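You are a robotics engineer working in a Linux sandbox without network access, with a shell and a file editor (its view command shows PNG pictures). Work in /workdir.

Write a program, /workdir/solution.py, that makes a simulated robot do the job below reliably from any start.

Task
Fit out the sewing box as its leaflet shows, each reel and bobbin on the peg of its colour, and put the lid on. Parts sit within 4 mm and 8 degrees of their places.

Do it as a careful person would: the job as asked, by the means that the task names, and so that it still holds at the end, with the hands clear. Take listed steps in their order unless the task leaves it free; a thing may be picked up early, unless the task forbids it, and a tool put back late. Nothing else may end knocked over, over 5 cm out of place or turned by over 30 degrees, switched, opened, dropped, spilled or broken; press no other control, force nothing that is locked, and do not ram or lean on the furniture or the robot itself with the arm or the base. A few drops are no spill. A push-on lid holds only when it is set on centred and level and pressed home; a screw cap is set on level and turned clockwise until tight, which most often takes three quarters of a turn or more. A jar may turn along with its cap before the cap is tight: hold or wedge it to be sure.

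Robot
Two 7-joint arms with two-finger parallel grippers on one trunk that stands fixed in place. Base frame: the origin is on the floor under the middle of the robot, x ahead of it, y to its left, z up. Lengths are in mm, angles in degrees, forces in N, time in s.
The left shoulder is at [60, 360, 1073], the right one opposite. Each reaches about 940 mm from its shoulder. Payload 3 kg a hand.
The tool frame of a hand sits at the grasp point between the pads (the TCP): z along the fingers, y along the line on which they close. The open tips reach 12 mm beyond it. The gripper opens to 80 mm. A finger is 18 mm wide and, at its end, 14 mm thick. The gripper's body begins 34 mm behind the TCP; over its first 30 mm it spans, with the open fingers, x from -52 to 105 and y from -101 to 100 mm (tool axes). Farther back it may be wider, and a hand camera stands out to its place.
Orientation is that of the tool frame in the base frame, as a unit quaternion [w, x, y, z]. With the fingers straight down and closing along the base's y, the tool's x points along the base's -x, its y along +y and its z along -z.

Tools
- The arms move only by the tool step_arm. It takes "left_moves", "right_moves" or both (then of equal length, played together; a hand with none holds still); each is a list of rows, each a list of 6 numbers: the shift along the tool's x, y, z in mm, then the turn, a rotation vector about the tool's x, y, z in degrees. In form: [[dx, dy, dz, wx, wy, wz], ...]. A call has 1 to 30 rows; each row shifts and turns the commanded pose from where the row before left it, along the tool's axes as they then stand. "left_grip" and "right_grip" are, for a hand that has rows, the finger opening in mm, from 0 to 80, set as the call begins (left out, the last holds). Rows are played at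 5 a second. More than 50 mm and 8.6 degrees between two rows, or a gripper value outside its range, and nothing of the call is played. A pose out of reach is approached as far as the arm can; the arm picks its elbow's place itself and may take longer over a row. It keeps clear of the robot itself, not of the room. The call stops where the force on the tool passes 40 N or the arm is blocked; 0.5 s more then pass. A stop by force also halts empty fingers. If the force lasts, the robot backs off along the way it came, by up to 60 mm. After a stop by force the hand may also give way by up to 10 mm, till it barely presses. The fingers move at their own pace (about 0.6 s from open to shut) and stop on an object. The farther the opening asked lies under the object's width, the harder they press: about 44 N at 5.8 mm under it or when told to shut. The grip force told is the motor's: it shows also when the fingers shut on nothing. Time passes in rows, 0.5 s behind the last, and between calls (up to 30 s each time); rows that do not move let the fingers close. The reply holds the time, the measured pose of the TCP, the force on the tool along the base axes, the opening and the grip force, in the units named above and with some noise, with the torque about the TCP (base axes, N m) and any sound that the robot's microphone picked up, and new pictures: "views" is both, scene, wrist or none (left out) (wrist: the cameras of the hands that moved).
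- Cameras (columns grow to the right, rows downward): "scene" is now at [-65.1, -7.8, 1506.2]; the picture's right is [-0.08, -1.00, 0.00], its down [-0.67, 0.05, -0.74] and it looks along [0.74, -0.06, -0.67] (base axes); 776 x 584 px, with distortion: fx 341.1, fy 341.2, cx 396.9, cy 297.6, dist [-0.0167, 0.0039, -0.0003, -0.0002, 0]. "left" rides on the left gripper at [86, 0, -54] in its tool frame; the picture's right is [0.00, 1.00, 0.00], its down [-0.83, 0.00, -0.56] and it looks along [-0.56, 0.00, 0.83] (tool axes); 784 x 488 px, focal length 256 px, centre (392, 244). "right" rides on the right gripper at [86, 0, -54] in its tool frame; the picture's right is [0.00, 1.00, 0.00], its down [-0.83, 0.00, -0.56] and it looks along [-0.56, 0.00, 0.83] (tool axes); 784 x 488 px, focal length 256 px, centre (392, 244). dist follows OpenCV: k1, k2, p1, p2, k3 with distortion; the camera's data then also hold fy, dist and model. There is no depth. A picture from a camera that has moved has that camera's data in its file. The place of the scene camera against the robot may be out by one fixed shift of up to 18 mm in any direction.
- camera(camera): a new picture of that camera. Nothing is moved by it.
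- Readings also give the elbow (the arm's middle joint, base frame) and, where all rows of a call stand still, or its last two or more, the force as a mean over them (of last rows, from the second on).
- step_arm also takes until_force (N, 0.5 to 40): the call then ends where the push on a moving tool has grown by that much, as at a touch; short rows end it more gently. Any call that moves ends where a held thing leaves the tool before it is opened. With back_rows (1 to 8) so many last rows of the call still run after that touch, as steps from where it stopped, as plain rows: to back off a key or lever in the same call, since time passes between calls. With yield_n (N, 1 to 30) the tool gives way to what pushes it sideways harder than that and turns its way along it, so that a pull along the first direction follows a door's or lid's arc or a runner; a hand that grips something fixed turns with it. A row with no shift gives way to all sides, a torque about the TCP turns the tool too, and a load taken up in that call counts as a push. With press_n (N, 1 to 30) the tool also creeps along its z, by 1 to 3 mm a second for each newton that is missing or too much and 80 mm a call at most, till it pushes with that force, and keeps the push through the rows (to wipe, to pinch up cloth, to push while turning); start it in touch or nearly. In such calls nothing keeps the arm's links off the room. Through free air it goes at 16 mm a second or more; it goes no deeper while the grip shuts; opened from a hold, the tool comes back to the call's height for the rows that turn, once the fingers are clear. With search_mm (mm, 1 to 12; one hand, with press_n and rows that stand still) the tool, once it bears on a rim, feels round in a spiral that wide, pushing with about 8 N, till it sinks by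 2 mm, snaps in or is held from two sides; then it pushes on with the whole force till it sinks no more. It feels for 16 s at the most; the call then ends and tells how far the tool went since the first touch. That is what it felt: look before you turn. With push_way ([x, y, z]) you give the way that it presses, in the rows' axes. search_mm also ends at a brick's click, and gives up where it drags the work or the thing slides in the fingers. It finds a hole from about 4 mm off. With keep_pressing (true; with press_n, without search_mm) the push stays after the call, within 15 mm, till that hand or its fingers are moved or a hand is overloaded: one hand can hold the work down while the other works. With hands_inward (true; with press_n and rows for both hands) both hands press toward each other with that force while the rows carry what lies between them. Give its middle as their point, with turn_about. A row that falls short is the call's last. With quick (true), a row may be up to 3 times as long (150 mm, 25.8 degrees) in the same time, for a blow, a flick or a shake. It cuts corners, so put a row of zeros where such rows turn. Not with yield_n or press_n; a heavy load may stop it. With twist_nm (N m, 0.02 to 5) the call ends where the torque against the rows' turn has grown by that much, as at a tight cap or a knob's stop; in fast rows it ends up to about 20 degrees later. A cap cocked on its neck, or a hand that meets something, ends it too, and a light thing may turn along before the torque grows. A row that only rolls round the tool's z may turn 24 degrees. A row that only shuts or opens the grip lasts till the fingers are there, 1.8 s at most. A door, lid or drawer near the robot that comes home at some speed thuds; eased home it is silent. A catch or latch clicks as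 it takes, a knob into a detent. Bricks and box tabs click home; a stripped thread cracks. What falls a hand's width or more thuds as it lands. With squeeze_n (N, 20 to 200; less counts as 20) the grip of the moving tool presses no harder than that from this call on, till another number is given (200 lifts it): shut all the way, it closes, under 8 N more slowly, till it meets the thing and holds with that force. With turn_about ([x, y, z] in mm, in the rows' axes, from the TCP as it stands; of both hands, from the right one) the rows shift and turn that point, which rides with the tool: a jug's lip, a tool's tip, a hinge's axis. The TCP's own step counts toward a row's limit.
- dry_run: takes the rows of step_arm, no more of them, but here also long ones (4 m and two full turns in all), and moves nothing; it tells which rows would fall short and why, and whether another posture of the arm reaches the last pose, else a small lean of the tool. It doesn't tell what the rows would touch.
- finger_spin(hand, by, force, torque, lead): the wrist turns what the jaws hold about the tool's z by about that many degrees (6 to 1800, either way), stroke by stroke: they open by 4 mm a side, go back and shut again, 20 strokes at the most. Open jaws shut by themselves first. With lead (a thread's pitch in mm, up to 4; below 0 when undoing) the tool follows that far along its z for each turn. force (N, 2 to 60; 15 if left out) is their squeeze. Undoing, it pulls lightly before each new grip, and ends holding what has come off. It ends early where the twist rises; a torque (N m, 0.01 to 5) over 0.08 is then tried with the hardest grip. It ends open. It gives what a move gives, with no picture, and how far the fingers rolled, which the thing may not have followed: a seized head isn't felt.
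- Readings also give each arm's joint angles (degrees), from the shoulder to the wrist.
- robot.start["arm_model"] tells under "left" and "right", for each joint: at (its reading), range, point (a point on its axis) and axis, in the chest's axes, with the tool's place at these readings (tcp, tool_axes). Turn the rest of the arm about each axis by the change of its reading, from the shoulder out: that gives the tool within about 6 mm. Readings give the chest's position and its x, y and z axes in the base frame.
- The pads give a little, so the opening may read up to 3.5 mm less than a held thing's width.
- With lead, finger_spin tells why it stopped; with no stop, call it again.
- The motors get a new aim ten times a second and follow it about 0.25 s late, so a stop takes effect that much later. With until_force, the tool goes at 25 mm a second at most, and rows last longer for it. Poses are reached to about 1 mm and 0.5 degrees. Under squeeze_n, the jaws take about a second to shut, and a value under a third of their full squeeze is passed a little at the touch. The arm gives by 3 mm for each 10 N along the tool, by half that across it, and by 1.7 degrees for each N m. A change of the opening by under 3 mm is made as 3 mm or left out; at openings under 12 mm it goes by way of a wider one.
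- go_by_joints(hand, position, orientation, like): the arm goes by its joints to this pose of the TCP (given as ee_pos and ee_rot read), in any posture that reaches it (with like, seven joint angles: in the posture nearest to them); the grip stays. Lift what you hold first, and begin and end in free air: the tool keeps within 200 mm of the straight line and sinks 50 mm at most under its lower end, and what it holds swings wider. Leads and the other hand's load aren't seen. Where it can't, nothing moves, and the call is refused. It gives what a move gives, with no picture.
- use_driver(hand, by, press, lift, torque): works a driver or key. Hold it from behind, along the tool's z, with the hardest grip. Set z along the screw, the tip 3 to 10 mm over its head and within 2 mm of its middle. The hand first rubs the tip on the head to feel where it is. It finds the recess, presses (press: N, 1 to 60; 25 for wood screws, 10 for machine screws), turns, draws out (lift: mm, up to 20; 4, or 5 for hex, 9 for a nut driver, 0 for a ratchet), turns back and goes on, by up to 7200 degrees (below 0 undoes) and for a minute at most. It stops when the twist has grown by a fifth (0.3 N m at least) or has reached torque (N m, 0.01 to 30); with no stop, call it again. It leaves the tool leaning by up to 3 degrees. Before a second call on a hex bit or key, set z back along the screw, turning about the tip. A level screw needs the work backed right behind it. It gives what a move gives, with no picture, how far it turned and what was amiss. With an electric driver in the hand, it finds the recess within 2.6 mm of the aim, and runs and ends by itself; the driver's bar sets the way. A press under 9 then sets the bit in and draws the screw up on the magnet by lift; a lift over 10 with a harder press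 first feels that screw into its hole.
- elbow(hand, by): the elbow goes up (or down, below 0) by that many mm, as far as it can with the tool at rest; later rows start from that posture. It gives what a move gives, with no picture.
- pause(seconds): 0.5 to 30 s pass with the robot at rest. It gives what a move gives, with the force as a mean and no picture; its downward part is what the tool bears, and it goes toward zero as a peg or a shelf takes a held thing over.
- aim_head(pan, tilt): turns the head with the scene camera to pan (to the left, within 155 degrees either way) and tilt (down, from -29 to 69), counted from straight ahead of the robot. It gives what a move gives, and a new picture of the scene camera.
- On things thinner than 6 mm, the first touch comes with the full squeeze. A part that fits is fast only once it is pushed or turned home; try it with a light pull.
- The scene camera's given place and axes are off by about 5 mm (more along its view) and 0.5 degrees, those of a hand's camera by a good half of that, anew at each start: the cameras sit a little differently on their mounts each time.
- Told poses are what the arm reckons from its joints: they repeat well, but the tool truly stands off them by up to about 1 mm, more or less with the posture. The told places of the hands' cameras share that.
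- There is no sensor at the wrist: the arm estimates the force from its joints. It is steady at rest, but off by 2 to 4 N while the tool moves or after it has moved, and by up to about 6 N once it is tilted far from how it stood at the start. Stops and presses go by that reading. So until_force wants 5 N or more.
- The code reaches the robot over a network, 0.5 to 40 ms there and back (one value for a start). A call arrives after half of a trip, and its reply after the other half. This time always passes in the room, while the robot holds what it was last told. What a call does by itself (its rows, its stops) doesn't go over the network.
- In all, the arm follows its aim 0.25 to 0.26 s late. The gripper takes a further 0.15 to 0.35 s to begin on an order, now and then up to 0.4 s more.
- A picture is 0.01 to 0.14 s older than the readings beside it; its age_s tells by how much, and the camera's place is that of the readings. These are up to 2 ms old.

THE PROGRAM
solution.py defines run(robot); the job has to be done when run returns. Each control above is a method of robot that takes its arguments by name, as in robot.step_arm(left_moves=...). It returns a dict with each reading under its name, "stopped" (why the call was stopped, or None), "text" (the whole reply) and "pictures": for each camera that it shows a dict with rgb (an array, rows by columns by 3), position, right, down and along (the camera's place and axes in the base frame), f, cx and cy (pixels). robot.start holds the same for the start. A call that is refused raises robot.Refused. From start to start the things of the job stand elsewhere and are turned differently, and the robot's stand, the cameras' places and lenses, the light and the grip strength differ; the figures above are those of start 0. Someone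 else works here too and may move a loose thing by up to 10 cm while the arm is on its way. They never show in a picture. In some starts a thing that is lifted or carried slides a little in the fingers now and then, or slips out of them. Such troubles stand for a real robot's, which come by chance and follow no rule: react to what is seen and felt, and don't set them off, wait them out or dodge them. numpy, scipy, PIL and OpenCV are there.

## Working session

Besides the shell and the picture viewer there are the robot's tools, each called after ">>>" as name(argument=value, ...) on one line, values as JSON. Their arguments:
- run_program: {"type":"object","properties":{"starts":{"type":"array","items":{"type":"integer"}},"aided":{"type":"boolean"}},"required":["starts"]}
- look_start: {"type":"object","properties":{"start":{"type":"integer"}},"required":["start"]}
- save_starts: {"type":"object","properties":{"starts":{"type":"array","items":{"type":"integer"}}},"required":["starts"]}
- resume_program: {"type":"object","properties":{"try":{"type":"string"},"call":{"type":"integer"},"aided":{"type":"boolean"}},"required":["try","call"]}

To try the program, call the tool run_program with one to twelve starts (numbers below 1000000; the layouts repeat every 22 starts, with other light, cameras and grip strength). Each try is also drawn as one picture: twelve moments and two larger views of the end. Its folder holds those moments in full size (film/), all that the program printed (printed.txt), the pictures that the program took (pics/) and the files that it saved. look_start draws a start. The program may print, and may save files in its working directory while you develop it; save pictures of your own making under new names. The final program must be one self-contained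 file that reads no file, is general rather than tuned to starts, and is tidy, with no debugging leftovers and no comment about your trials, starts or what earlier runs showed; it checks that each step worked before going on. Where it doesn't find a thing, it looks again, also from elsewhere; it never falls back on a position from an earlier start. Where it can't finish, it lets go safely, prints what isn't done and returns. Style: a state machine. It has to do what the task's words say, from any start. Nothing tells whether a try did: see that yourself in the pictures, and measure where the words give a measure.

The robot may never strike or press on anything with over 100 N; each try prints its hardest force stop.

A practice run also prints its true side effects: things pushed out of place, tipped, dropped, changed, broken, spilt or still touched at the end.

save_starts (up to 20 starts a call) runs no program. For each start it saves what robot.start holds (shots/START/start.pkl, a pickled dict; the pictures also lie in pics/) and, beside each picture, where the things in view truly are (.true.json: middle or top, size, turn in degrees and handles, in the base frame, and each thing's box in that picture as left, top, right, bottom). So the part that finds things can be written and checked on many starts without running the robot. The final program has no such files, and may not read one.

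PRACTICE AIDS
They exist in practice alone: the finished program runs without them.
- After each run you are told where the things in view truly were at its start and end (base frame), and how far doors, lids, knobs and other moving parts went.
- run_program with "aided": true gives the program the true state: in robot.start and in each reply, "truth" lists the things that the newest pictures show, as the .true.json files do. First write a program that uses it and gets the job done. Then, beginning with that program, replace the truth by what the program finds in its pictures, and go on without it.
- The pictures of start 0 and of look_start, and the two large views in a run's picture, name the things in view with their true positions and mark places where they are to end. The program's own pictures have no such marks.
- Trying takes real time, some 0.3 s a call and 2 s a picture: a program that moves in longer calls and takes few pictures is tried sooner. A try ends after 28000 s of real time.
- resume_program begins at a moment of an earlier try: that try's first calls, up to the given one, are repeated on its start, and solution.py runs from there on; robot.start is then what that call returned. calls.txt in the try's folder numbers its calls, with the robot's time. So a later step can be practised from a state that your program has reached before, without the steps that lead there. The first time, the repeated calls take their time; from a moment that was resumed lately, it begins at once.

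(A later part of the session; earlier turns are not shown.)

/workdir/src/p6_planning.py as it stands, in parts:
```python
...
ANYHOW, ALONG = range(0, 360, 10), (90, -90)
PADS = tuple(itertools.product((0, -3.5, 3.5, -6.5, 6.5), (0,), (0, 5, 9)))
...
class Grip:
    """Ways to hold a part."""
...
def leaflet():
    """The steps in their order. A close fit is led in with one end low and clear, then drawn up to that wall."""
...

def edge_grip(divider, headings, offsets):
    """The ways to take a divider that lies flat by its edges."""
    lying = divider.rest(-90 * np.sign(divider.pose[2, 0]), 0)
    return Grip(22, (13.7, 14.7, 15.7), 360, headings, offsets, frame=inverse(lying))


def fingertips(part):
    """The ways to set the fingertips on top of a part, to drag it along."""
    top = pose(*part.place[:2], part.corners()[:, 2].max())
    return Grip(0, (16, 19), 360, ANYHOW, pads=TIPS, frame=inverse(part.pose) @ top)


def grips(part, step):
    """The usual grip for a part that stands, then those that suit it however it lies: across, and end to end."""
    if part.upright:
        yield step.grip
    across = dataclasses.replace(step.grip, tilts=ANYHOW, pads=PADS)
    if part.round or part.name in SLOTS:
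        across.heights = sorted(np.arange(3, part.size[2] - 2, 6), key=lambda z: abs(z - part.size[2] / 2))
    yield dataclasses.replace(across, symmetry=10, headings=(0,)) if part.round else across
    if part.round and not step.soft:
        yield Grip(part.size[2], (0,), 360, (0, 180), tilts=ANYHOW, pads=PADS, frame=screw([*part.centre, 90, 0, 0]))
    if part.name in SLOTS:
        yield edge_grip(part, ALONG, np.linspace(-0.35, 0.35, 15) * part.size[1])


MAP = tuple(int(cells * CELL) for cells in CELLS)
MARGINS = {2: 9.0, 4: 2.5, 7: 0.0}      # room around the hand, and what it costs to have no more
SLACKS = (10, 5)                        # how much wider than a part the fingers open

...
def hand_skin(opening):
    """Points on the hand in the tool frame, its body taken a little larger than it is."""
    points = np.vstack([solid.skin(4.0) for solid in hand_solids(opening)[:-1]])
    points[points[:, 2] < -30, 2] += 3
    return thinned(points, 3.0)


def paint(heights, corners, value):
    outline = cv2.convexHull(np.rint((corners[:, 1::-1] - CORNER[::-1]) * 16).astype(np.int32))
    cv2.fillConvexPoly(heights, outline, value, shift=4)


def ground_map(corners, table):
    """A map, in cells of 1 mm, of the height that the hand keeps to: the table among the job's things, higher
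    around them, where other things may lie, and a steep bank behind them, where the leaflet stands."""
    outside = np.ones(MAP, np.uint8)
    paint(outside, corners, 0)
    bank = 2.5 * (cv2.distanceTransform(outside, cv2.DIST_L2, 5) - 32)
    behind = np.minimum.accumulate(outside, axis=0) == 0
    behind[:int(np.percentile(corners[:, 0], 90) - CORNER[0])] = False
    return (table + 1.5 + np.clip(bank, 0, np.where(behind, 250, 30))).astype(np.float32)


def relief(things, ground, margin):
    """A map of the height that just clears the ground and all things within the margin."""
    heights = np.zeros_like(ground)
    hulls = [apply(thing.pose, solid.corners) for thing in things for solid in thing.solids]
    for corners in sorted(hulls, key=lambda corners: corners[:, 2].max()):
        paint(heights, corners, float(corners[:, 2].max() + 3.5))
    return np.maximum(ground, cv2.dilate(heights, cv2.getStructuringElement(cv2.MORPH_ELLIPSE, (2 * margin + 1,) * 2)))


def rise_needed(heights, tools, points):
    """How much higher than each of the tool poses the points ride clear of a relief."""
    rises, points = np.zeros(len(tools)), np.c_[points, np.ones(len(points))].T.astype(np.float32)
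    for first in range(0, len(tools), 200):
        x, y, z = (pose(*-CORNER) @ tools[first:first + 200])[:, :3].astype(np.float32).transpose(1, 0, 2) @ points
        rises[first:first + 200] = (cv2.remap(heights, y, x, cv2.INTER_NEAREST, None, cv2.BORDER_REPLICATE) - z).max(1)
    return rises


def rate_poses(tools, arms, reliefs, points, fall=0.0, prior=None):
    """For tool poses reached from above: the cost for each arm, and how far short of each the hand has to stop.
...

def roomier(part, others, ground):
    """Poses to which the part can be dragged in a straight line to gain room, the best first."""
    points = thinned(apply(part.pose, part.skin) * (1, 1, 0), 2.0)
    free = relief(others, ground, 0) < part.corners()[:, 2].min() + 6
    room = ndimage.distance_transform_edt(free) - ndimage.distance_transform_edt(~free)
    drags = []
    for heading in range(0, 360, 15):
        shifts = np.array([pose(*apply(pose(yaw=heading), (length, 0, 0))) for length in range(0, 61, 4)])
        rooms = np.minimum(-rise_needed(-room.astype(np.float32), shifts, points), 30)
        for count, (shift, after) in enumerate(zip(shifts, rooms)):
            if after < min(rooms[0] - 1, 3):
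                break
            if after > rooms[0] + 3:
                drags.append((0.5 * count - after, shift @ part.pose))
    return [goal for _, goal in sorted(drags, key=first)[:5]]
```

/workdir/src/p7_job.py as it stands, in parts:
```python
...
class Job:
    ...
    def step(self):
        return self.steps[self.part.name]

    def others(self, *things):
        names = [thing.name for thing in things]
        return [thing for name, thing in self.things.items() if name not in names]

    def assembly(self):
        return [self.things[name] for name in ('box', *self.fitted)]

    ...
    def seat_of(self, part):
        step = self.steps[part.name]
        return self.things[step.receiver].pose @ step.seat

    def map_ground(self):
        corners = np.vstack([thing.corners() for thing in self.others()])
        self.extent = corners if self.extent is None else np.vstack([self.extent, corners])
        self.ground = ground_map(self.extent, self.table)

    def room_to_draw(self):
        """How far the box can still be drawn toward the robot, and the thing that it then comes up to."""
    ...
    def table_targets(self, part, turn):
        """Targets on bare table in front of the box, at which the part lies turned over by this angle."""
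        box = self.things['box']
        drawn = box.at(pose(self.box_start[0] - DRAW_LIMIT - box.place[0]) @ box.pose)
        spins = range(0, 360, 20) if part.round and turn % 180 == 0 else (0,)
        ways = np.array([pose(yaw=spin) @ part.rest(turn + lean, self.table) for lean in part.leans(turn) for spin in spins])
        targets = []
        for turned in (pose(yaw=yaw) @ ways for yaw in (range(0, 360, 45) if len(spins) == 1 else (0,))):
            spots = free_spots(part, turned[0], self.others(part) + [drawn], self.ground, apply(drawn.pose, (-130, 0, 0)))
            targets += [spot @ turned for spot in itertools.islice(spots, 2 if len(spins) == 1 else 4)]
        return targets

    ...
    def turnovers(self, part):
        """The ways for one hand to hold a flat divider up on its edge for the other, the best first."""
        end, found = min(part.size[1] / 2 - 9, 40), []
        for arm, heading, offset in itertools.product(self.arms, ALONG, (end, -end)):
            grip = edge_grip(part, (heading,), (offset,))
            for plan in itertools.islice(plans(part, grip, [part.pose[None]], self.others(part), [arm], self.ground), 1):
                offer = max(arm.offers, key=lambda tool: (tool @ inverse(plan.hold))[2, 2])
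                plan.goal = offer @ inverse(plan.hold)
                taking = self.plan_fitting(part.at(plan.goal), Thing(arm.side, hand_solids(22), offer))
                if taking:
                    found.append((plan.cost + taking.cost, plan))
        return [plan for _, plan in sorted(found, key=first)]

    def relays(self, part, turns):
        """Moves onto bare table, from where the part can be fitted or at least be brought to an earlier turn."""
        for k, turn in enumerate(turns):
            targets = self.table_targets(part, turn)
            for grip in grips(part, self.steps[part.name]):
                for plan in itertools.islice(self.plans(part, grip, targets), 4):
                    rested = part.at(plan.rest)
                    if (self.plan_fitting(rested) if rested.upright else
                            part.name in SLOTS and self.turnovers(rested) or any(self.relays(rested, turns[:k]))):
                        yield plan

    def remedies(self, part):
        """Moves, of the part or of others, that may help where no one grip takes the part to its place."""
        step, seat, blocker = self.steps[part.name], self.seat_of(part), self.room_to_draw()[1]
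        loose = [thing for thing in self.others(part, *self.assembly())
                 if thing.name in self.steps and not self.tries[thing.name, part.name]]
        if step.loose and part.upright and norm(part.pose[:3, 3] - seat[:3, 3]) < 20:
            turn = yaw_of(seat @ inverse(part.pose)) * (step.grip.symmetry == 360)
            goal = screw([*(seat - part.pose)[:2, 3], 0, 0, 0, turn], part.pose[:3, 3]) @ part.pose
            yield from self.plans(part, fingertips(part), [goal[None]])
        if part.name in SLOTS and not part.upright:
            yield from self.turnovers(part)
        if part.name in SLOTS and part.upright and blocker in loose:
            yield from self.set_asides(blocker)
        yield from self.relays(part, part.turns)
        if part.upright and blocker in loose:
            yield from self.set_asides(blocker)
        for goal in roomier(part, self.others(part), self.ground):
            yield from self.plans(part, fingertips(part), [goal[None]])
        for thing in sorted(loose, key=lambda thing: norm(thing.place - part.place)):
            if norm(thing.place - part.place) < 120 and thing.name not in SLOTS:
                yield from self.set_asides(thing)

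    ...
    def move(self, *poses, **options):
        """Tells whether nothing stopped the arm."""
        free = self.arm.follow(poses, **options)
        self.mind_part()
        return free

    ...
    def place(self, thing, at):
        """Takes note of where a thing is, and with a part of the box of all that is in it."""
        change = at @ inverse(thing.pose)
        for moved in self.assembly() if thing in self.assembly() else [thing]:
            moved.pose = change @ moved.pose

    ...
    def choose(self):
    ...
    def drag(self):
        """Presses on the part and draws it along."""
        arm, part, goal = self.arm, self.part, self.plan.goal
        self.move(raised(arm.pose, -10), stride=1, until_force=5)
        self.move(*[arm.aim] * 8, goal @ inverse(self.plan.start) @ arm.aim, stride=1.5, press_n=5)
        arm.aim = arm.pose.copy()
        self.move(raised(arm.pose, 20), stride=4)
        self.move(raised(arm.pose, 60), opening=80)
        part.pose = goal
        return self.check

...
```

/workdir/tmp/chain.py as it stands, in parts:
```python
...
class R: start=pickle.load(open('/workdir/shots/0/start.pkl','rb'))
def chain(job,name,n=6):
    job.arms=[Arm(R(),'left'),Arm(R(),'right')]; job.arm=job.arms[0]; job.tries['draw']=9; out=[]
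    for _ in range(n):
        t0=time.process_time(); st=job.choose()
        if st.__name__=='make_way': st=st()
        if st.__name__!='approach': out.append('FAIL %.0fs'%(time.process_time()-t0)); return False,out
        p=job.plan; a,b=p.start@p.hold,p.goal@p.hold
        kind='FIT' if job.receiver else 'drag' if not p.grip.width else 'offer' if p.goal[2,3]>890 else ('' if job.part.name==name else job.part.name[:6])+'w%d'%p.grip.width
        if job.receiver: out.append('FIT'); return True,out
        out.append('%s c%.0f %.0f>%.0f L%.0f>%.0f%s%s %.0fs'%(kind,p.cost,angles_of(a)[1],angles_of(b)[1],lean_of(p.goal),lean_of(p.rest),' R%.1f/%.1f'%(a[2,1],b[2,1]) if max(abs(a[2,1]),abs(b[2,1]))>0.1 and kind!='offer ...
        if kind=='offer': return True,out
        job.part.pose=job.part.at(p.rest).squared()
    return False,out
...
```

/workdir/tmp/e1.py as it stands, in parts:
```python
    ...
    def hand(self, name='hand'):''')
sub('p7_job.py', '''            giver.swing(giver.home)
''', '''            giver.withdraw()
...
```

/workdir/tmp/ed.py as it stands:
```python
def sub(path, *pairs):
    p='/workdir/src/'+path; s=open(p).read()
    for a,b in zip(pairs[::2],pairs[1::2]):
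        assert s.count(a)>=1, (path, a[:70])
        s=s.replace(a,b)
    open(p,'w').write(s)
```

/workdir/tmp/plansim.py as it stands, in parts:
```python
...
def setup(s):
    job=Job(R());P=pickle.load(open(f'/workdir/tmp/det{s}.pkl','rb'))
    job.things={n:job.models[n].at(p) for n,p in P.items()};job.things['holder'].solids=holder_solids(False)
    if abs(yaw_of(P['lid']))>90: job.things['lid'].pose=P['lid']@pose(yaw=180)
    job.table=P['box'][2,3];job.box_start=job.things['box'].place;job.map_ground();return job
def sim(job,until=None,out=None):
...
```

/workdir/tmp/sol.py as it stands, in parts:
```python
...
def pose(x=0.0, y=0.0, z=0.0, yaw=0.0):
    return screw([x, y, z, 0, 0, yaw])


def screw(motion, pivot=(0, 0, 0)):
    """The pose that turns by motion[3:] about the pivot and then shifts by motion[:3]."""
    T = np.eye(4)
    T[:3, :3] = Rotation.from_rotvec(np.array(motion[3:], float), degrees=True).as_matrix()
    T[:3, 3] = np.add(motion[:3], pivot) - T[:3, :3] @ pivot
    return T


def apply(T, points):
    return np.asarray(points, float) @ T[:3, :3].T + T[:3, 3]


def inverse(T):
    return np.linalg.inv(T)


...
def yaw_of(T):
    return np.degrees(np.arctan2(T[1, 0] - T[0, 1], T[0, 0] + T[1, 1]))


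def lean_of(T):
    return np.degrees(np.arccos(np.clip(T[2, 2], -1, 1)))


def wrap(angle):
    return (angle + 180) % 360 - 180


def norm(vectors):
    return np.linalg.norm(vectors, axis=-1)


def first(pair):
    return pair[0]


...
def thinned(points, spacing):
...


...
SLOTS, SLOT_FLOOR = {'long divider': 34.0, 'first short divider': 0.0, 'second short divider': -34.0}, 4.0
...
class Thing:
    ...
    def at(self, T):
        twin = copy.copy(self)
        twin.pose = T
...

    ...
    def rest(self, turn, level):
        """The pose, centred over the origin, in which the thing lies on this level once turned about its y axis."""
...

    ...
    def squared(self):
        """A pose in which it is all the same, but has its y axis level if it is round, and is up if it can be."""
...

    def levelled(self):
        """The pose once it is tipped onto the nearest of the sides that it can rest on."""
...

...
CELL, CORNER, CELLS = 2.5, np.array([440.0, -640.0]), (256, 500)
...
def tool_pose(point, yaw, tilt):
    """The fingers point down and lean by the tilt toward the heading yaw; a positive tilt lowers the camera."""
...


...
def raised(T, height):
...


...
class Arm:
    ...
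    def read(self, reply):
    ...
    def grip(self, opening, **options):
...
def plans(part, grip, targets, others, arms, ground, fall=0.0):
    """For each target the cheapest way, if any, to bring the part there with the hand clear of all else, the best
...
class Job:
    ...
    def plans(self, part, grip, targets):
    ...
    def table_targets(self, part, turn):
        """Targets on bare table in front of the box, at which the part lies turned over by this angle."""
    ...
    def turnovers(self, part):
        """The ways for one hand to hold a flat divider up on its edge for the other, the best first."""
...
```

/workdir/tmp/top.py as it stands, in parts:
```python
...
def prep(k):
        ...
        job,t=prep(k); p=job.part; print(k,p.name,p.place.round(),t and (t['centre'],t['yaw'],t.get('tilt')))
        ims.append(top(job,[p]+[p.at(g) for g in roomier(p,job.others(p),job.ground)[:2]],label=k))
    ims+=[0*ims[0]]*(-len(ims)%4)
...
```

View /workdir/tmp/top.png

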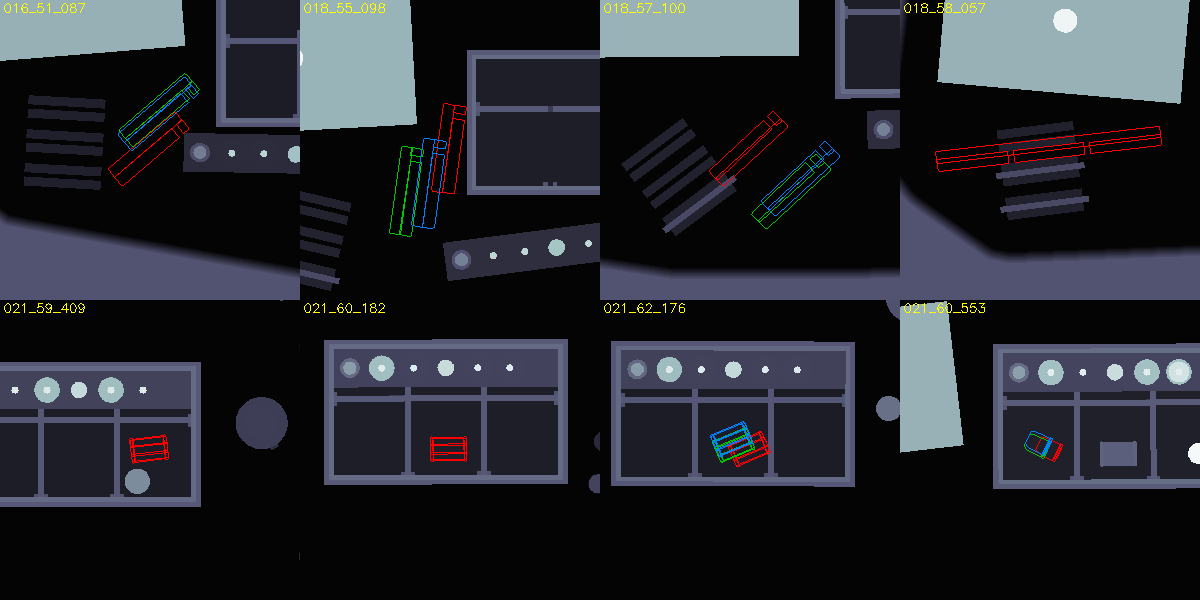

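```bash
cd /workdir/tmp && python - <<'E'
from ed import sub
s=open('../src/p6_planning.py').read()
a=s.index('def roomier')
s=s[:a]+'''def roomier(part, others, arms, ground):
    """Poses to which the part can be dragged so that it lies flat with room for the hand across it, the best first."""
    heights, points = relief(others, ground, 0), thinned(apply(part.pose, part.skin) * (1, 1, 0), 2.0)
    floor = -rise_needed(-heights, np.eye(4)[None], points)[0]
    free = heights < floor + 3
    crowding = (ndimage.distance_transform_edt(~free) - ndimage.distance_transform_edt(free)).astype(np.float32)
    drags, efforts = [], []
    for heading, length, turn in itertools.product(np.radians(range(0, 360, 15)), DRAGS, (0, -45, 45, -90, 90)):
        motion = np.array([length * np.cos(heading), length * np.sin(heading), 0, 0, 0, turn])
        way = np.array([screw(share * motion, part.place) for share in np.linspace(0, 1, 8)])
        nearness = rise_needed(crowding, way, points)
        if nearness.max() < max(nearness[0] + 1.5, -3) and nearness[-1] < -2:
            drags.append(way[-1])
            efforts.append(0.03 * (length + abs(turn)))
    flat = part.at(part.levelled())
    widths = np.array([np.ptp(apply(pose(yaw=-yaw), flat.corners())[:, 1]) for yaw in ANYHOW])
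    spot = (*flat.place[:2], floor + max(np.ptp(flat.corners()[:, 2]) / 2 + 5.5, 13))
    tools = np.array([tool_pose(spot, yaw, tilt) for yaw, width in zip(ANYHOW, widths) for tilt in (-25, 0, 25)
                      if width < widths.min() + 1])
    reliefs = {margin: relief(others, ground, margin) for margin in MARGINS}
    costs = rate_poses(np.reshape(drags, (-1, 1, 4, 4)) @ tools, arms, reliefs, hand_skin(min(round(widths.min()) + 5, 80)))[0]
    costs = costs.min((0, 2)) + efforts
    return [drags[k] @ part.pose for k in np.argsort(costs)[:8] if np.isfinite(costs[k])]
'''
a=s.index('def relief('); b=s.index('def rise_needed')
s=s[:a]+'''def relief(things, ground, margin):
    """A map of the height that just clears the ground and all things within the margin."""
    heights = np.zeros_like(ground)
    for thing in things:
        for solid in thing.solids:
            corners, planes = apply(thing.pose, solid.corners), solid.planes @ inverse(thing.pose)
            low, high = np.clip([corners.min(0)[:2] - CORNER - 1, corners.max(0)[:2] - CORNER + 2], 0, MAP).astype(int)
            patch = heights[low[0]:high[0], low[1]:high[1]]
            x, y = np.ogrid[:len(patch), :patch.shape[1]]
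            top = np.min([-(a * (x + low[0] + CORNER[0]) + b * (y + low[1] + CORNER[1]) + d) / c
                          for a, b, c, d in planes if c > 0.3] , axis=0)
            np.maximum(patch, np.minimum(top, corners[:, 2].max()) + 3.5, patch, where=shadow(corners, low, patch.shape))
    return np.maximum(ground, cv2.dilate(heights, cv2.getStructuringElement(cv2.MORPH_ELLIPSE, (2 * margin + 1,) * 2)))


'''+s[b:]
a=s.index('def paint('); b=s.index('def ground_map')
s=s[:a]+'''def shadow(corners, low, shape):
    """Which cells of a patch of the map, beginning at the low cell, lie under the hull of the corners."""
    outline = cv2.convexHull(np.rint((corners[:, :2] - CORNER - low)[:, ::-1] * 16).astype(np.int32))
    return cv2.fillConvexPoly(np.zeros(np.maximum(shape, 1), np.uint8), outline, 1, shift=4)[:shape[0], :shape[1]] > 0


'''+s[b:]
open('../src/p6_planning.py','w').write(s)
sub('p6_planning.py','''    outside = np.ones(MAP, np.uint8)
    paint(outside, corners, 0)
''','''    outside = (~shadow(corners, 0, MAP)).astype(np.uint8)
''','''SLACKS = (10, 5) ''','''DRAGS = (0, 4, 8, 12, 16, 20, 28, 40, 60, 80, 100)
SLACKS = (10, 5) ''')
sub('p7_job.py','roomier(part, self.others(part), self.ground)','roomier(part, self.others(part), self.arms, self.ground)',
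'''        if step.loose and part.upright and norm(part.pose[:3, 3] - seat[:3, 3]) < 20:''','''        if step.loose and lean_of(part.pose) < 45 and norm((part.place - seat[:3, 3])[:2]) < 25:''',
'''            goal = screw([*(seat - part.pose)[:2, 3], 0, 0, 0, turn], part.pose[:3, 3]) @ part.pose''',
'''            goal = screw([*(seat - part.pose)[:2, 3], 0, 0, 0, turn], part.pose[:3, 3]) @ part.pose''',
'''        self.move(raised(arm.pose, -10), stride=1, until_force=5)
        self.move(*[arm.aim] * 8, goal @ inverse(self.plan.start) @ arm.aim, stride=1.5, press_n=5)
''','''        self.move(raised(arm.pose, -25), stride=1, until_force=5)
        end = goal @ inverse(self.plan.start) @ arm.aim
        self.move(*[arm.aim] * 6, end, stride=max(norm((end - arm.aim)[:3, 3]) / 20, 1.5), press_n=5)
''')
E
sed -i 's/roomier(p,job.others(p),job.ground)/roomier(p,job.others(p),job.arms,job.ground)/' top.py
cd .. && bash tmp/build.sh && cd tmp && export OMP_NUM_THREADS=1 OPENBLAS_NUM_THREADS=1; cat ps_a.txt ps_b.txt > ps_old.txt; cat ch_a.txt ch_b.txt | sort > ch_old.txt; (python plansim.py 0 1 2 3 4 5 6 7 8 9 10 > ps_a.txt 2>&1 & python plansim.py 11 12 13 14 15 16 17 18 19 20 21 > ps_b.txt 2>&1; wait; cat ps_a.txt ps_b.txt | cut -d' ' -f1,3- > n.txt; cut -d' ' -f1,3- ps_old.txt | diff - n.txt | grep '^>' ; cut -d' ' -f2 ps_a.txt | tr '\n' ' ')
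```

```text
> 0 PULL17 ld:r8/20/20@-60 PULL25 rr:r6/25/25^6 t:r14/30/30^6 p:r6/-25/-25^17 bt:r5/-20/-20^16 l:l0/5/5
> 1 PULL35 ld:l7/5/5@60 ssd:l3/5/5@10 PULL7 rr:r6/30/30^12 yb:r5/25/25^1 t:r15/30/30^6 p:r8/-35/-35^17 bt:r6/-25/-25^16 l:l1/10/10
> 2 PULL27 ld:l6/20/20@-30 rr:r8/30/30^4 yr:l5/25/25^10 yb:r6/30/30^6 gb:r6/15/15^2 PULL15 t:r14/30/30^7 p:r5/-10/-10^16 tm:r5/0/0^18 bt:r6/-25/-25^16 l:l2/-20/-20
> 4 PULL32 ld:l7/5/5@-60 rr:r7/30/30^4 yr:l7/15/15^9 PULL10 p:r7/-35/-35^14 bt:r10/-45/-45^16 l:l1/-10/-10
> 5 PULL41 ld:l6/5/5@45 rr:r6/30/30^12 yr:l7/20/20^9 yb:r5/25/25^1 RELAY p:r5/10/10^16 bt:r5/-20/-20^16 l:l0/5/5
> 6 PULL11 ld:l13/5/5@90 ssd:l4/10/10@20 PULL31 rr:r6/25/25^10 yb:r5/25/25^1 t:r14/30/30^7 p:r6/-25/-25^17 bt:r5/-15/-15^15 l:l0/5/5
> 7 PULL39 ld:l6/5/5@45 rr:r7/30/30^13 yb:r5/30/30^1 RELAY p:r5/-20/-20^17 bt:r7/-35/-35^16 l:l0/5/5
> 8 PULL42 rr:r6/25/25^6 t:r14/30/30^7 p:r5/-10/-10^16 bt:r6/-25/-25^16 l:l3/-25/-25
> 11 PULL42 ld:l6/5/5@45 rr:r6/25/25^10 t:l9/30/30^8 p:r5/-15/-15^16 bt:r7/-35/-35^16 l:l0/5/5
> 12 PULL26 ld:r6/15/15@-60 PULL16 rr:r6/25/25^10 t:r14/30/30^7 p:r5/-15/-15^16 bt:r6/-25/-25^16 l:l0/5/5
> 13 PULL25 ld:l7/10/10@60 ssd:l3/10/10@10 PULL17 rr:r6/30/30^12 t:r14/30/30^7 p:r5/-20/-20^17 bt:r5/-15/-15^15 l:l0/5/5
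> 14 PULL30 ld:l8/5/5@60 ssd:l3/10/10@10 PULL12 rr:r6/25/25^6 t:r14/30/30^7 p:r5/10/10^16 bt:r6/-25/-25^16 l:l0/5/5
> 16 PULL35 ld:l7/5/5@60 rr:r7/30/30^12 yr:l8/20/20^9 PULL7 t:l5/15/15 p:r5/10/10^16 bt:r7/-35/-35^16 l:l0/5/5
> 17 PULL35 ld:l7/5/5@60 ssd:l3/5/5@10 PULL7 rr:r6/25/25^2 t:l5/20/20^8 p:r5/-15/-15^16 bt:r5/-20/-20^16 l:l0/5/5
> 18 PULL42 ld:l5/5/5@45 rr:r6/25/25^2 t:r14/30/30^7 p:r5/-10/-10^16 bt:r5/-25/-25^16 l:l0/5/5
> 19 PULL42 rr:r6/25/25^10 t:r14/30/30^6 p:r5/-15/-15^16 bt:r9/-40/-40^16 l:l0/5/5
> 20 PULL13 ld:l10/10/10@90 ssd:l3/15/15@10 PULL29 rr:r6/25/25^10 rb:r6/25/25^2 t:r14/30/30^7 p:r6/-30/-30^17 bt:r5/-20/-20^16 l:l0/5/5
> 21 PULL42 ld:l5/5/5@30 rr:r6/25/25^2 t:r14/30/30^7 p:r14/-45/-45^14 bt:r6/-30/-30^16 l:l0/5/5
4 4 4 6 4 5 4 5 4 4 5 
```

```bash
cd /workdir/tmp && export OMP_NUM_THREADS=1 OPENBLAS_NUM_THREADS=1; sed -i "s/job.part.pose=job.part.at(p.rest).squared()/job.part.pose=job.part.at(p.rest).squared() if p.grip.width else settle(job,p)/; s/^def chain/def settle(job,p):\n    t=job.part.at(job.part.at(p.goal).levelled()); h=relief(job.others(t),job.ground,0); f=rise_needed(h,np.eye(4)[None],apply(t.pose,t.skin))[0]\n    return raised(t.pose,f-(1.5 if t.corners()[:,2].min()+f<job.table+3 else 3.5))\ndef chain/; s/'drag' if not p.grip.width/'drag%.0f,%.0f'%(norm(job.part.at(p.goal).place-job.part.place),yaw_of(p.goal@inverse(p.start))) if not p.grip.width/" chain.py; (timeout 570 python chain.py 0 2 > ch_a.txt 2>&1 & timeout 570 python chain.py 1 2 > ch_b.txt 2>&1; wait; cat ch_a.txt ch_b.txt | sort | grep -v "| offer [^|]*$")
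```

```text
018_55_293 second short divider not found 0.00
018_55_310 second short divider not found 0.60
021_60_340 green bobbin not found 0.53
021_61_381 green reel not found 0.45
16_43_111 r tab z14 L104 | w16 c3 -6>-6 L104>104 10s | w16 c18 -34>52 L18>0 3s | FIT
18_58_057 ld tab z13 L132 | FAIL 11s
21_59_151 rr box(-45,-57) z20 L90 | drag20,0 c1 -15>-15 L90>90 5s | w24 c21 20>-55 L15>0 1s | FIT
21_59_200 rr box(-46,-58) z20 L90 | drag28,45 c0 -15>-15 L90>90 5s | w24 c26 20>-48 L22>0 1s | FIT
21_59_249 rr box(-46,-58) z20 L90 | drag28,45 c0 -15>-15 L90>90 5s | w24 c26 20>-48 L22>0 1s | FIT
21_59_307 yr tab z12 L90 | w24 c16 10>-65 L15>0 1s | FIT
21_59_409 br box(-15,-70) z21 L90 | drag8,-90 c1 -10>-10 L90>90 5s | w24 c26 20>-48 L22>0! 1s | FIT
21_60_182 yr box(-37,-2) z21 L90 | drag4,90 c0 -5>-5 L90>90 5s | w24 c19 30>-51 L9>0 1s | FIT
21_60_283 rb box(-37,-83) z15 L0 | w19 c9 -10>-10 L0>0 1s | FIT
21_60_419 nc tab z9 L90 | w55 c15 -0>-0 L90>90 5s | w16 c13 20>-66 L4>0 1s | FIT
21_60_535 t box(-41,52) z18 L0 | drag28,0 c2 -10>-10 L0>0 5s | FIT
21_60_553 t box(-32,67) z16 L90 | drag8,45 c0 -10>-10 L90>90 5s | w18 c18 10>-51 L29>0! 1s | FIT
21_60_584 p tab z24 L120 | w53 c15 40>-49 L31>0 1s | FIT
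21_60_642 tm box(-23,-6) z29 L29 | drag6,-3 c0 -5>-5 L29>29 1s | FIT
21_60_694 bt box(-27,-67) z30 L164 | drag80,-0 c16 10>10 L164>164 4s | w54 c7 -50>34 L96>90 5s | w54 c6 20>-49 L21>0 1s | FIT
21_61_140 rr box(-16,-7) z20 L90 | drag8,-45 c0 -5>-5 L90>90 5s | w24 c24 20>-48 L22>0 1s | FIT
21_61_486 rb box(34,50) z63 L0 | w19 c8 10>10 L0>0 1s | FIT
21_61_563 gb box(-3,-79) z13 L0 | w19 c8 0>0 L0>0! 1s | FIT
21_61_659 nc tab z8 L90 | w16 c10 20>-68 L2>0 1s | FIT
21_62_176 yr box(-35,-16) z21 L90 | drag60,45 c0 -5>-5 L90>90 5s | w24 c23 30>-45 L15>0! 1s | FIT
21_62_258 br tab z12 L90 | w24 c8 30>-51 L9>0 1s | FIT
21_62_443 nc tab z8 L90 | w16 c15 20>-70 L0>0 1s | FIT
21_62_486 t tab z11 L0 | w18 c11 20>20 L0>0 1s | FIT
21_62_590 tm tab z9 L180 | w52 c8 -50>40 L90>90 5s | w52 c4 30>-37 L23>0 1s | FIT
21_62_782 l box(22,74) z67 L13 | w23 c2 -7>-20 L0>0 4s | FIT
peak MB 196
peak MB 208
```

```bash
cd /workdir/tmp && python - <<'E'
from ed import sub
s=open('../src/p6_planning.py').read()
a=s.index('def roomier')
s=s[:a]+'''def roomier(part, others, arms, ground):
    """Poses to which the part can be dragged so that it lies flat with room for the hand across it, the best first."""
    reliefs = {margin: relief(others, ground, margin) for margin in MARGINS}

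    def heights_under(shift):
        cells = apply(shift, outline)[:, :2] - CORNER
        return ndimage.map_coordinates(reliefs[min(reliefs)], cells.T, order=0, mode='nearest')

    outline = thinned(apply(part.pose, part.skin) * (1, 1, 0), 2.5)
    floor, drags, efforts = heights_under(np.eye(4)).min(), [], []
    for heading, length, turn in itertools.product(np.radians(range(0, 360, 15)), DRAGS, (0, -45, 45, -90, 90)):
        motion = np.array([length * np.cos(heading), length * np.sin(heading), 0, 0, 0, turn])
        way = [screw(share * motion, part.place) for share in np.linspace(0, 1, 8)]
        overlap = np.array([np.mean(heights_under(shift) > floor + 3) for shift in way])
        if overlap[-1] == 0 and (overlap - np.minimum.accumulate(overlap)).max() < 0.04:
            drags.append(way[-1])
            efforts.append(0.03 * (length + abs(turn)))
    flat = part.at(part.levelled())
    widths = np.array([np.ptp(apply(pose(yaw=-yaw), flat.corners())[:, 1]) for yaw in ANYHOW])
    spot = (*flat.place[:2], floor + max(np.ptp(flat.corners()[:, 2]) / 2 + 5.5, 13))
    tools = np.array([tool_pose(spot, yaw, tilt) for yaw, width in zip(ANYHOW, widths) for tilt in (-25, 0, 25)
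                      if width < widths.min() + 1])
    points = hand_skin(min(round(widths.min()) + min(SLACKS), 80))
    costs = rate_poses(np.reshape(drags, (-1, 1, 4, 4)) @ tools, arms, reliefs, points)[0].min((0, 2)) + efforts
    return [drags[k] @ part.pose for k in np.argsort(costs)[:8] if np.isfinite(costs[k])]
'''
a=s.index('def edge_grip'); b=s.index('def fingertips')
s=s[:a]+'''def edge_grip(divider, turn, headings, offsets):
    """The ways to take a divider that is turned over by this angle by its edges."""
    lying = divider.at(divider.rest(turn, 0))
    width, _, height = np.ptp(lying.corners(), axis=0)
    return Grip(width, np.linspace(13.7, max(height + 4, 15.7), 3), 360, headings, offsets, frame=inverse(lying.pose))


'''+s[b:]
a=s.index('def grips'); b=s.index('MAP = tuple')
s=s[:a]+'''def grips(part, step):
    """The usual grip for a part that stands, then those that suit it however it lies."""
    if part.upright:
        yield step.grip
    if part.name in SLOTS:
        turn = np.degrees(np.arctan2(-part.pose[2, 0], part.pose[2, 2]))
        yield edge_grip(part, turn, ALONG, np.linspace(-0.42, 0.42, 15) * part.size[1])
    elif part.round:
        heights = sorted(np.arange(3, part.size[2] - 2, 6), key=lambda z: abs(z - part.size[2] / 2))
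        yield Grip(step.grip.width, heights, tilts=ANYHOW, pads=PADS)
    else:
        yield dataclasses.replace(step.grip, tilts=ANYHOW, pads=PADS)
    if part.round and not step.soft:
        yield Grip(part.size[2], (0,), 360, (0, 180), tilts=ANYHOW, pads=PADS, frame=screw([*part.centre, 90, 0, 0]))


'''+s[b:]
open('../src/p6_planning.py','w').write(s)
sub('p7_job.py','edge_grip(part, (heading,), (offset,))','edge_grip(part, -90 * np.sign(part.pose[2, 0]), (heading,), (offset,))')
E
cd .. && bash tmp/build.sh && cd tmp && export OMP_NUM_THREADS=1 OPENBLAS_NUM_THREADS=1;  (timeout 570 python chain.py 0 2 > ch_a.txt 2>&1 & timeout 570 python chain.py 1 2 > ch_b.txt 2>&1; wait; cat ch_a.txt ch_b.txt | sort | grep "drag\|FAIL\|sd \|ld \|Error\|line" | grep -v "L9. | offer c. [^|]*$")
```

```text
16_51_087 ssd tab z3 L90 | drag28,-0 c0 0>0 L90>90 25s | drag0,-0 c0 0>0 L90>90 22s | drag0,-0 c0 -0>-0 L90>90 24s | drag0,-0 c0 -0>-0 L90>90 26s | drag0,-0 c0 -0>-0 L90>90 26s | drag0,-0 c0 -0>-0 L90>90 26s
18_55_098 fsd tab z2 L96 | drag60,0 c5 10>10 L96>96 11s | w22 c1 0>-0 L90>90 6s | offer c9 5>135 L0>90 1s
18_55_147 fsd tab z3 L90 | drag80,-0 c1 0>0 L90>90 11s | offer c3 0>135 L0>90 1s
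18_55_325 ssd tab z3 L90 | offer c21 0>135 L0>90 1s
18_57_100 fsd tab z10 L61 | w21 c5 1>5 L64>90 15s | offer c3 0>135 L0>90 1s
18_57_237 ssd tab z2 L90 | w22 c1 0>0 L90>90 18s | offer c4 0>135 L0>90 1s
18_58_057 ld tab z13 L132 | FAIL 12s
21_59_151 rr box(-45,-57) z20 L90 | drag20,0 c1 -15>-15 L90>90 4s | w24 c21 20>-55 L15>0 1s | FIT
21_59_200 rr box(-46,-58) z20 L90 | drag28,45 c0 -15>-15 L90>90 5s | w24 c26 20>-48 L22>0 1s | FIT
21_59_249 rr box(-46,-58) z20 L90 | drag28,45 c0 -15>-15 L90>90 4s | w24 c26 20>-48 L22>0 1s | FIT
21_59_409 br box(-15,-70) z21 L90 | drag8,-90 c1 -10>-10 L90>90 5s | w24 c26 20>-48 L22>0! 1s | FIT
21_60_182 yr box(-37,-2) z21 L90 | drag4,90 c0 -5>-5 L90>90 4s | w24 c19 30>-51 L9>0 1s | FIT
21_60_535 t box(-41,52) z18 L0 | drag28,0 c2 -10>-10 L0>0 5s | FIT
21_60_553 t box(-32,67) z16 L90 | drag8,45 c0 -10>-10 L90>90 4s | w18 c18 10>-51 L29>0! 1s | FIT
21_60_642 tm box(-23,-6) z29 L29 | drag6,-3 c0 -5>-5 L29>29 1s | FIT
21_60_694 bt box(-27,-67) z30 L164 | FAIL 4s
21_61_140 rr box(-16,-7) z20 L90 | drag8,-45 c0 -5>-5 L90>90 5s | w24 c24 20>-48 L22>0 1s | FIT
21_62_176 yr box(-35,-16) z21 L90 | drag16,45 c0 -5>-5 L90>90 5s | w24 c22 30>-45 L15>0! 1s | FIT
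```

```bash
cd /workdir/tmp && export OMP_NUM_THREADS=1 OPENBLAS_NUM_THREADS=1; cat > d1.py <<'E'
from top import *
ims=[]
for k in ('016_51_087','018_58_057'):
    job,t=prep(k); p=job.part
    if k[2]=='6': p.pose=roomier(p,job.others(p),job.arms,job.ground)[0]
    T=job.table_targets(p,90); print(len(T))
    g=list(grips(p,job.step))[-1]; print('w',g.width,g.heights)
    print('self',[(round(x.cost),x.arm.side,x.hold[:3,3].round(),x.opening) for x in job.plans(p,g,[p.pose[None]])])
    P=list(job.plans(p,g,T)); print([(round(x.cost),round(yaw_of(x.rest)),x.rest[:2,3].round().tolist(),len(job.turnovers(p.at(x.rest)))) for x in P[:14]])
    ims.append(top(job,[p]+[p.at(x.rest) for x in P[:3]],half=300))
cv2.imwrite('top.png',np.hstack(ims))
E
python d1.py
```

```text
16
w 22.0 [13.7 14.7 15.7]
self [(1, 'left', array([-12.,   0.,  11.]), 32), (1, 'left', array([-12.,   0.,  11.]), 27)]
[(1, 45, [635.0, -137.0], 0), (1, -135, [650.0, -122.0], 0), (1, 90, [623.0, -151.0], 0), (1, -90, [623.0, -129.0], 0), (2, -90, [673.0, -149.0], 2), (2, 90, [673.0, -171.0], 0), (5, 135, [620.0, -127.0], 2), (1, 45, [635.0, -137.0], 0), (1, -90, [623.0, -129.0], 0), (1, -135, [650.0, -122.0], 0), (1, 90, [623.0, -151.0], 0), (2, -90, [673.0, -149.0], 2), (2, 90, [673.0, -171.0], 0), (5, 135, [620.0, -127.0], 2)]
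4
w 19.671347586693628 [13.7  18.08 22.46]
self [(31, 'left', array([-10., -94.,   2.]), 30), (31, 'left', array([-10., -94.,   2.]), 25)]
[]
```

View /workdir/tmp/top.png

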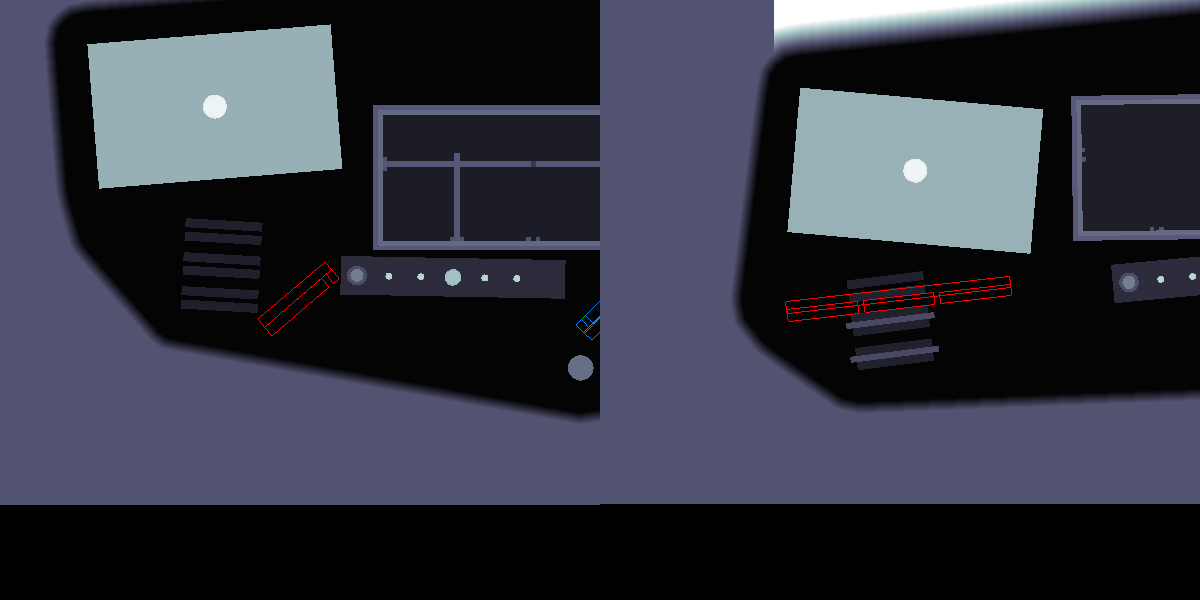

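```bash
cd /workdir/tmp && python - <<'E'
from ed import sub
sub('p6_planning.py','DRAGS = (0, 4, 8,','DRAGS = (4, 8,')
sub('p7_job.py','itertools.islice(self.plans(part, grip, targets), 4)','itertools.islice(self.plans(part, grip, targets), 12)',
'''            targets += [spot @ turned for spot in itertools.islice(spots, 2 if len(spins) == 1 else 4)]''',
'''            targets += [spot @ turned for spot in itertools.islice(spots, 4)]''')
E
cd .. && bash tmp/build.sh && cd tmp && export OMP_NUM_THREADS=1 OPENBLAS_NUM_THREADS=1; cat > synth.py <<'E'
from chain import *
import plansim, io, contextlib
def case(layout,name,seed):
    job=plansim.setup(layout); plansim.sim(job,name)
    for _ in range(3):
        if job.choose().__name__!='draw_box': break
        d=job.room_to_draw()[0]
        for t in job.assembly(): t.pose=pose(-d)@t.pose
    job.tries.clear(); part=job.part=job.things[name]; rng=np.random.default_rng(seed); a,b=part.place,job.seat_of(part)[:3,3]
    h=relief(job.others(part),np.full_like(job.ground,job.table),0); ya,yb=yaw_of(part.pose),yaw_of(job.seat_of(part))
    for _ in range(300):
        u=rng.random(); turn=rng.choice([t for t in part.turns if t and not(name in SLOTS and t==180)] or [0])
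        c=a+(b-a)*u+rng.normal(0,25,3); yaw=rng.uniform(0,360) if part.round else ya+wrap(yb-ya)*u+rng.normal(0,20)
        T=pose(*c[:2],0,yaw)@part.rest(turn,job.table); pts=apply(T,part.skin)*(1,1,0)
        if rise_needed(h,np.eye(4)[None],pts)[0]<job.table+1: part.pose=part.at(T).squared(); job.map_ground(); return job
if __name__=='__main__':
    names=sys.argv[1].split(','); par=int(sys.argv[2]); N=int(sys.argv[3])
    for i in range(par,N,2):
        name=[n for n in leaflet() if names[i//2%len(names)] in n][0]; job=case(i*7%22,name,i)
        if not job: continue
        head='%d %s %s L%.0f'%(i,''.join(w[0] for w in name.split()),job.part.place[:2].round(),lean_of(job.part.pose))
        with contextlib.redirect_stdout(io.StringIO()): ok,out=chain(job,name)
        print(head,'OK' if ok else 'BAD','|',' | '.join(out),flush=True)
E
(timeout 575 python synth.py long,first,second,rack 0 64 > sy_a.txt 2>&1 & timeout 575 python synth.py long,first,second,rack 1 64 > sy_b.txt 2>&1; wait; cat sy_a.txt sy_b.txt | wc -l; cat sy_a.txt sy_b.txt | grep -v "OK | offer" | cut -c1-170| sort -k2,2 )
```

```text
41
10 fsd [692. 153.] L90 OK | w22 c2 0>0 L90>90 15s | offer c4 5>135 L0>90 1s
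11 fsd [693. 165.] L90 OK | drag4,-45 c1 0>0 L90>90 12s | w22 c1 -0>0 L90>90 37s | offer c10 5>135 L0>90 1s
18 fsd [698. 152.] L90 OK | w22 c18 -15>-15 L90>90 11s | offer c4 0>135 L0>90 1s
19 fsd [719. 157.] L90 BAD | drag4,-0 c1 -0>-0 L90>90 52s | drag4,-0 c1 -0>-0 L90>90 50s | drag4,-0 c1 -0>-0 L90>90 48s | drag4,-0 c1 -0>-0 L90>90 49s | drag4,-0 c1 -0>-0
26 fsd [727. 149.] L90 OK | drag80,-0 c1 -10>-10 L90>90 11s | w22 c1 0>0 L90>90 14s | offer c4 0>135 L0>90 1s
3 fsd [677. 141.] L90 OK | w22 c1 -10>-10 L90>90 9s | offer c3 0>135 L0>90 1s
34 fsd [728. 243.] L90 BAD | FAIL 9s
42 fsd [698. 183.] L90 OK | w22 c0 0>0 L90>90 7s | offer c5 5>135 L0>90 1s
50 fsd [712. 161.] L90 OK | w22 c3 0>0 L90>90 13s | offer c4 0>135 L0>90 1s
58 fsd [606. 142.] L90 OK | w22 c6 -15>-15 L90>90 9s | offer c3 0>135 L0>90 1s
0 ld [724. 225.] L90 BAD | FAIL 12s
1 ld [741. 299.] L90 BAD | FAIL 15s
16 ld [749. 227.] L90 BAD | FAIL 11s
17 ld [736. 230.] L90 BAD | FAIL 11s
32 ld [745. 229.] L90 OK | w22 c20 -10>-10 L90>90 8s | offer c5 -10>135 L0>90 1s
40 ld [693. 200.] L90 BAD | FAIL 11s
48 ld [726. 292.] L90 BAD | FAIL 14s
9 ld [671. 104.] L90 OK | rackw16 c0 -10>-10 L0>0 21s | w22 c6 -10>-10 L90>90 7s | offer c4 0>135 L0>90 1s
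14 r [652. -27.] L104 OK | w16 c4 -6>-6 L104>104 15s | w16 c19 -44>42 L18>0 3s | FIT
15 r [638. -15.] L104 OK | drag4,-0 c0 -10>-10 L104>104 35s | w16 c27 24>-62 L18>0 2s | FIT
22 r [629. -42.] L104 OK | w16 c20 24>-62 L18>0 3s | FIT
30 r [638.  56.] L104 OK | w16 c3 -4>-4 L104>104 13s | w16 c12 24>-67 L13>0 2s | FIT
38 r [637.  56.] L104 OK | w16 c3 -6>-6 L104>104 7s | w16 c14 24>-67 L13>0 3s | FIT
46 r [663. -12.] L104 OK | w16 c3 -4>-4 L104>104 11s | w16 c28 24>-62 L18>0 3s | FIT
54 r [621. -50.] L104 OK | w16 c3 -4>-4 L104>104 7s | w16 c18 24>-62 L18>0 3s | FIT
6 r [650. -48.] L104 OK | w16 c17 24>-62 L18>0 3s | FIT
62 r [649.  -9.] L104 OK | w16 c3 -4>-4 L104>104 10s | w16 c16 24>-62 L18>0 2s | FIT
7 r [606. -15.] L104 OK | w16 c3 -4>-4 L104>104 11s | w16 c24 24>-67 L13>0 3s | FIT
21 ssd [641.  36.] L90 OK | w22 c0 0>0 L90>90 9s | offer c22 10>135 L0>90! 1s
28 ssd [672. 151.] L90 OK | w22 c0 0>0 L90>90 10s | offer c4 5>135 L0>90 1s
36 ssd [665. 149.] L90 OK | drag80,-0 c1 -0>-0 L90>90 9s | offer c8 0>135 L0>90 1s
44 ssd [600. 194.] L90 OK | drag60,0 c1 0>0 L90>90 12s | offer c3 0>135 L0>90 1s
52 ssd [669. 204.] L90 OK | w22 c19 0>-0 L90>90 16s | offer c4 -0>135 L0>90 1s
60 ssd [700. 149.] L90 OK | drag4,45 c1 -0>-0 L90>90 11s | offer c9 0>135 L0>90 1s
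```

```bash
cd /workdir/tmp && export OMP_NUM_THREADS=1 OPENBLAS_NUM_THREADS=1; cat > d2.py <<'E'
from synth import *
from top import top
names='long,first,second,rack'.split(','); ims=[]
for i in map(int,sys.argv[1:]):
    name=[n for n in leaflet() if names[i//2%4] in n][0]; job=case(i*7%22,name,i); p=job.part
    g=list(grips(p,job.step))[-1]; T=job.table_targets(p,90)
    print(i,'targets',len(T),'self',[(round(x.cost),x.arm.side,x.hold[:3,3].round()) for x in job.plans(p,g,[p.pose[None]])][:1],'turnable targets',sum(bool(job.turnovers(p.at(t[0]))) for t in T))
    ims.append(cv2.resize(top(job,[p]+[p.at(t[0]) for t in T[::max(len(T)//3,1)]][:3],half=300,label=str(i)),(400,400),interpolation=cv2.INTER_AREA))
ims+=[0*ims[0]]*(-len(ims)%4)
cv2.imwrite('top.png',np.vstack([np.hstack(ims[i:i+4]) for i in range(0,len(ims),4)]))
E
python d2.py 0 1 16 17 40 48 19 34
```

```text
0 targets 7 self [] turnable targets 1
1 targets 16 self [] turnable targets 3
16 targets 12 self [] turnable targets 2
17 targets 10 self [] turnable targets 4
40 targets 6 self [(24, 'left', array([-13., -68.,  11.]))] turnable targets 2
48 targets 14 self [] turnable targets 2
19 targets 32 self [(1, 'left', array([-12.,   0.,  11.]))] turnable targets 3
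34 targets 32 self [] turnable targets 11
```

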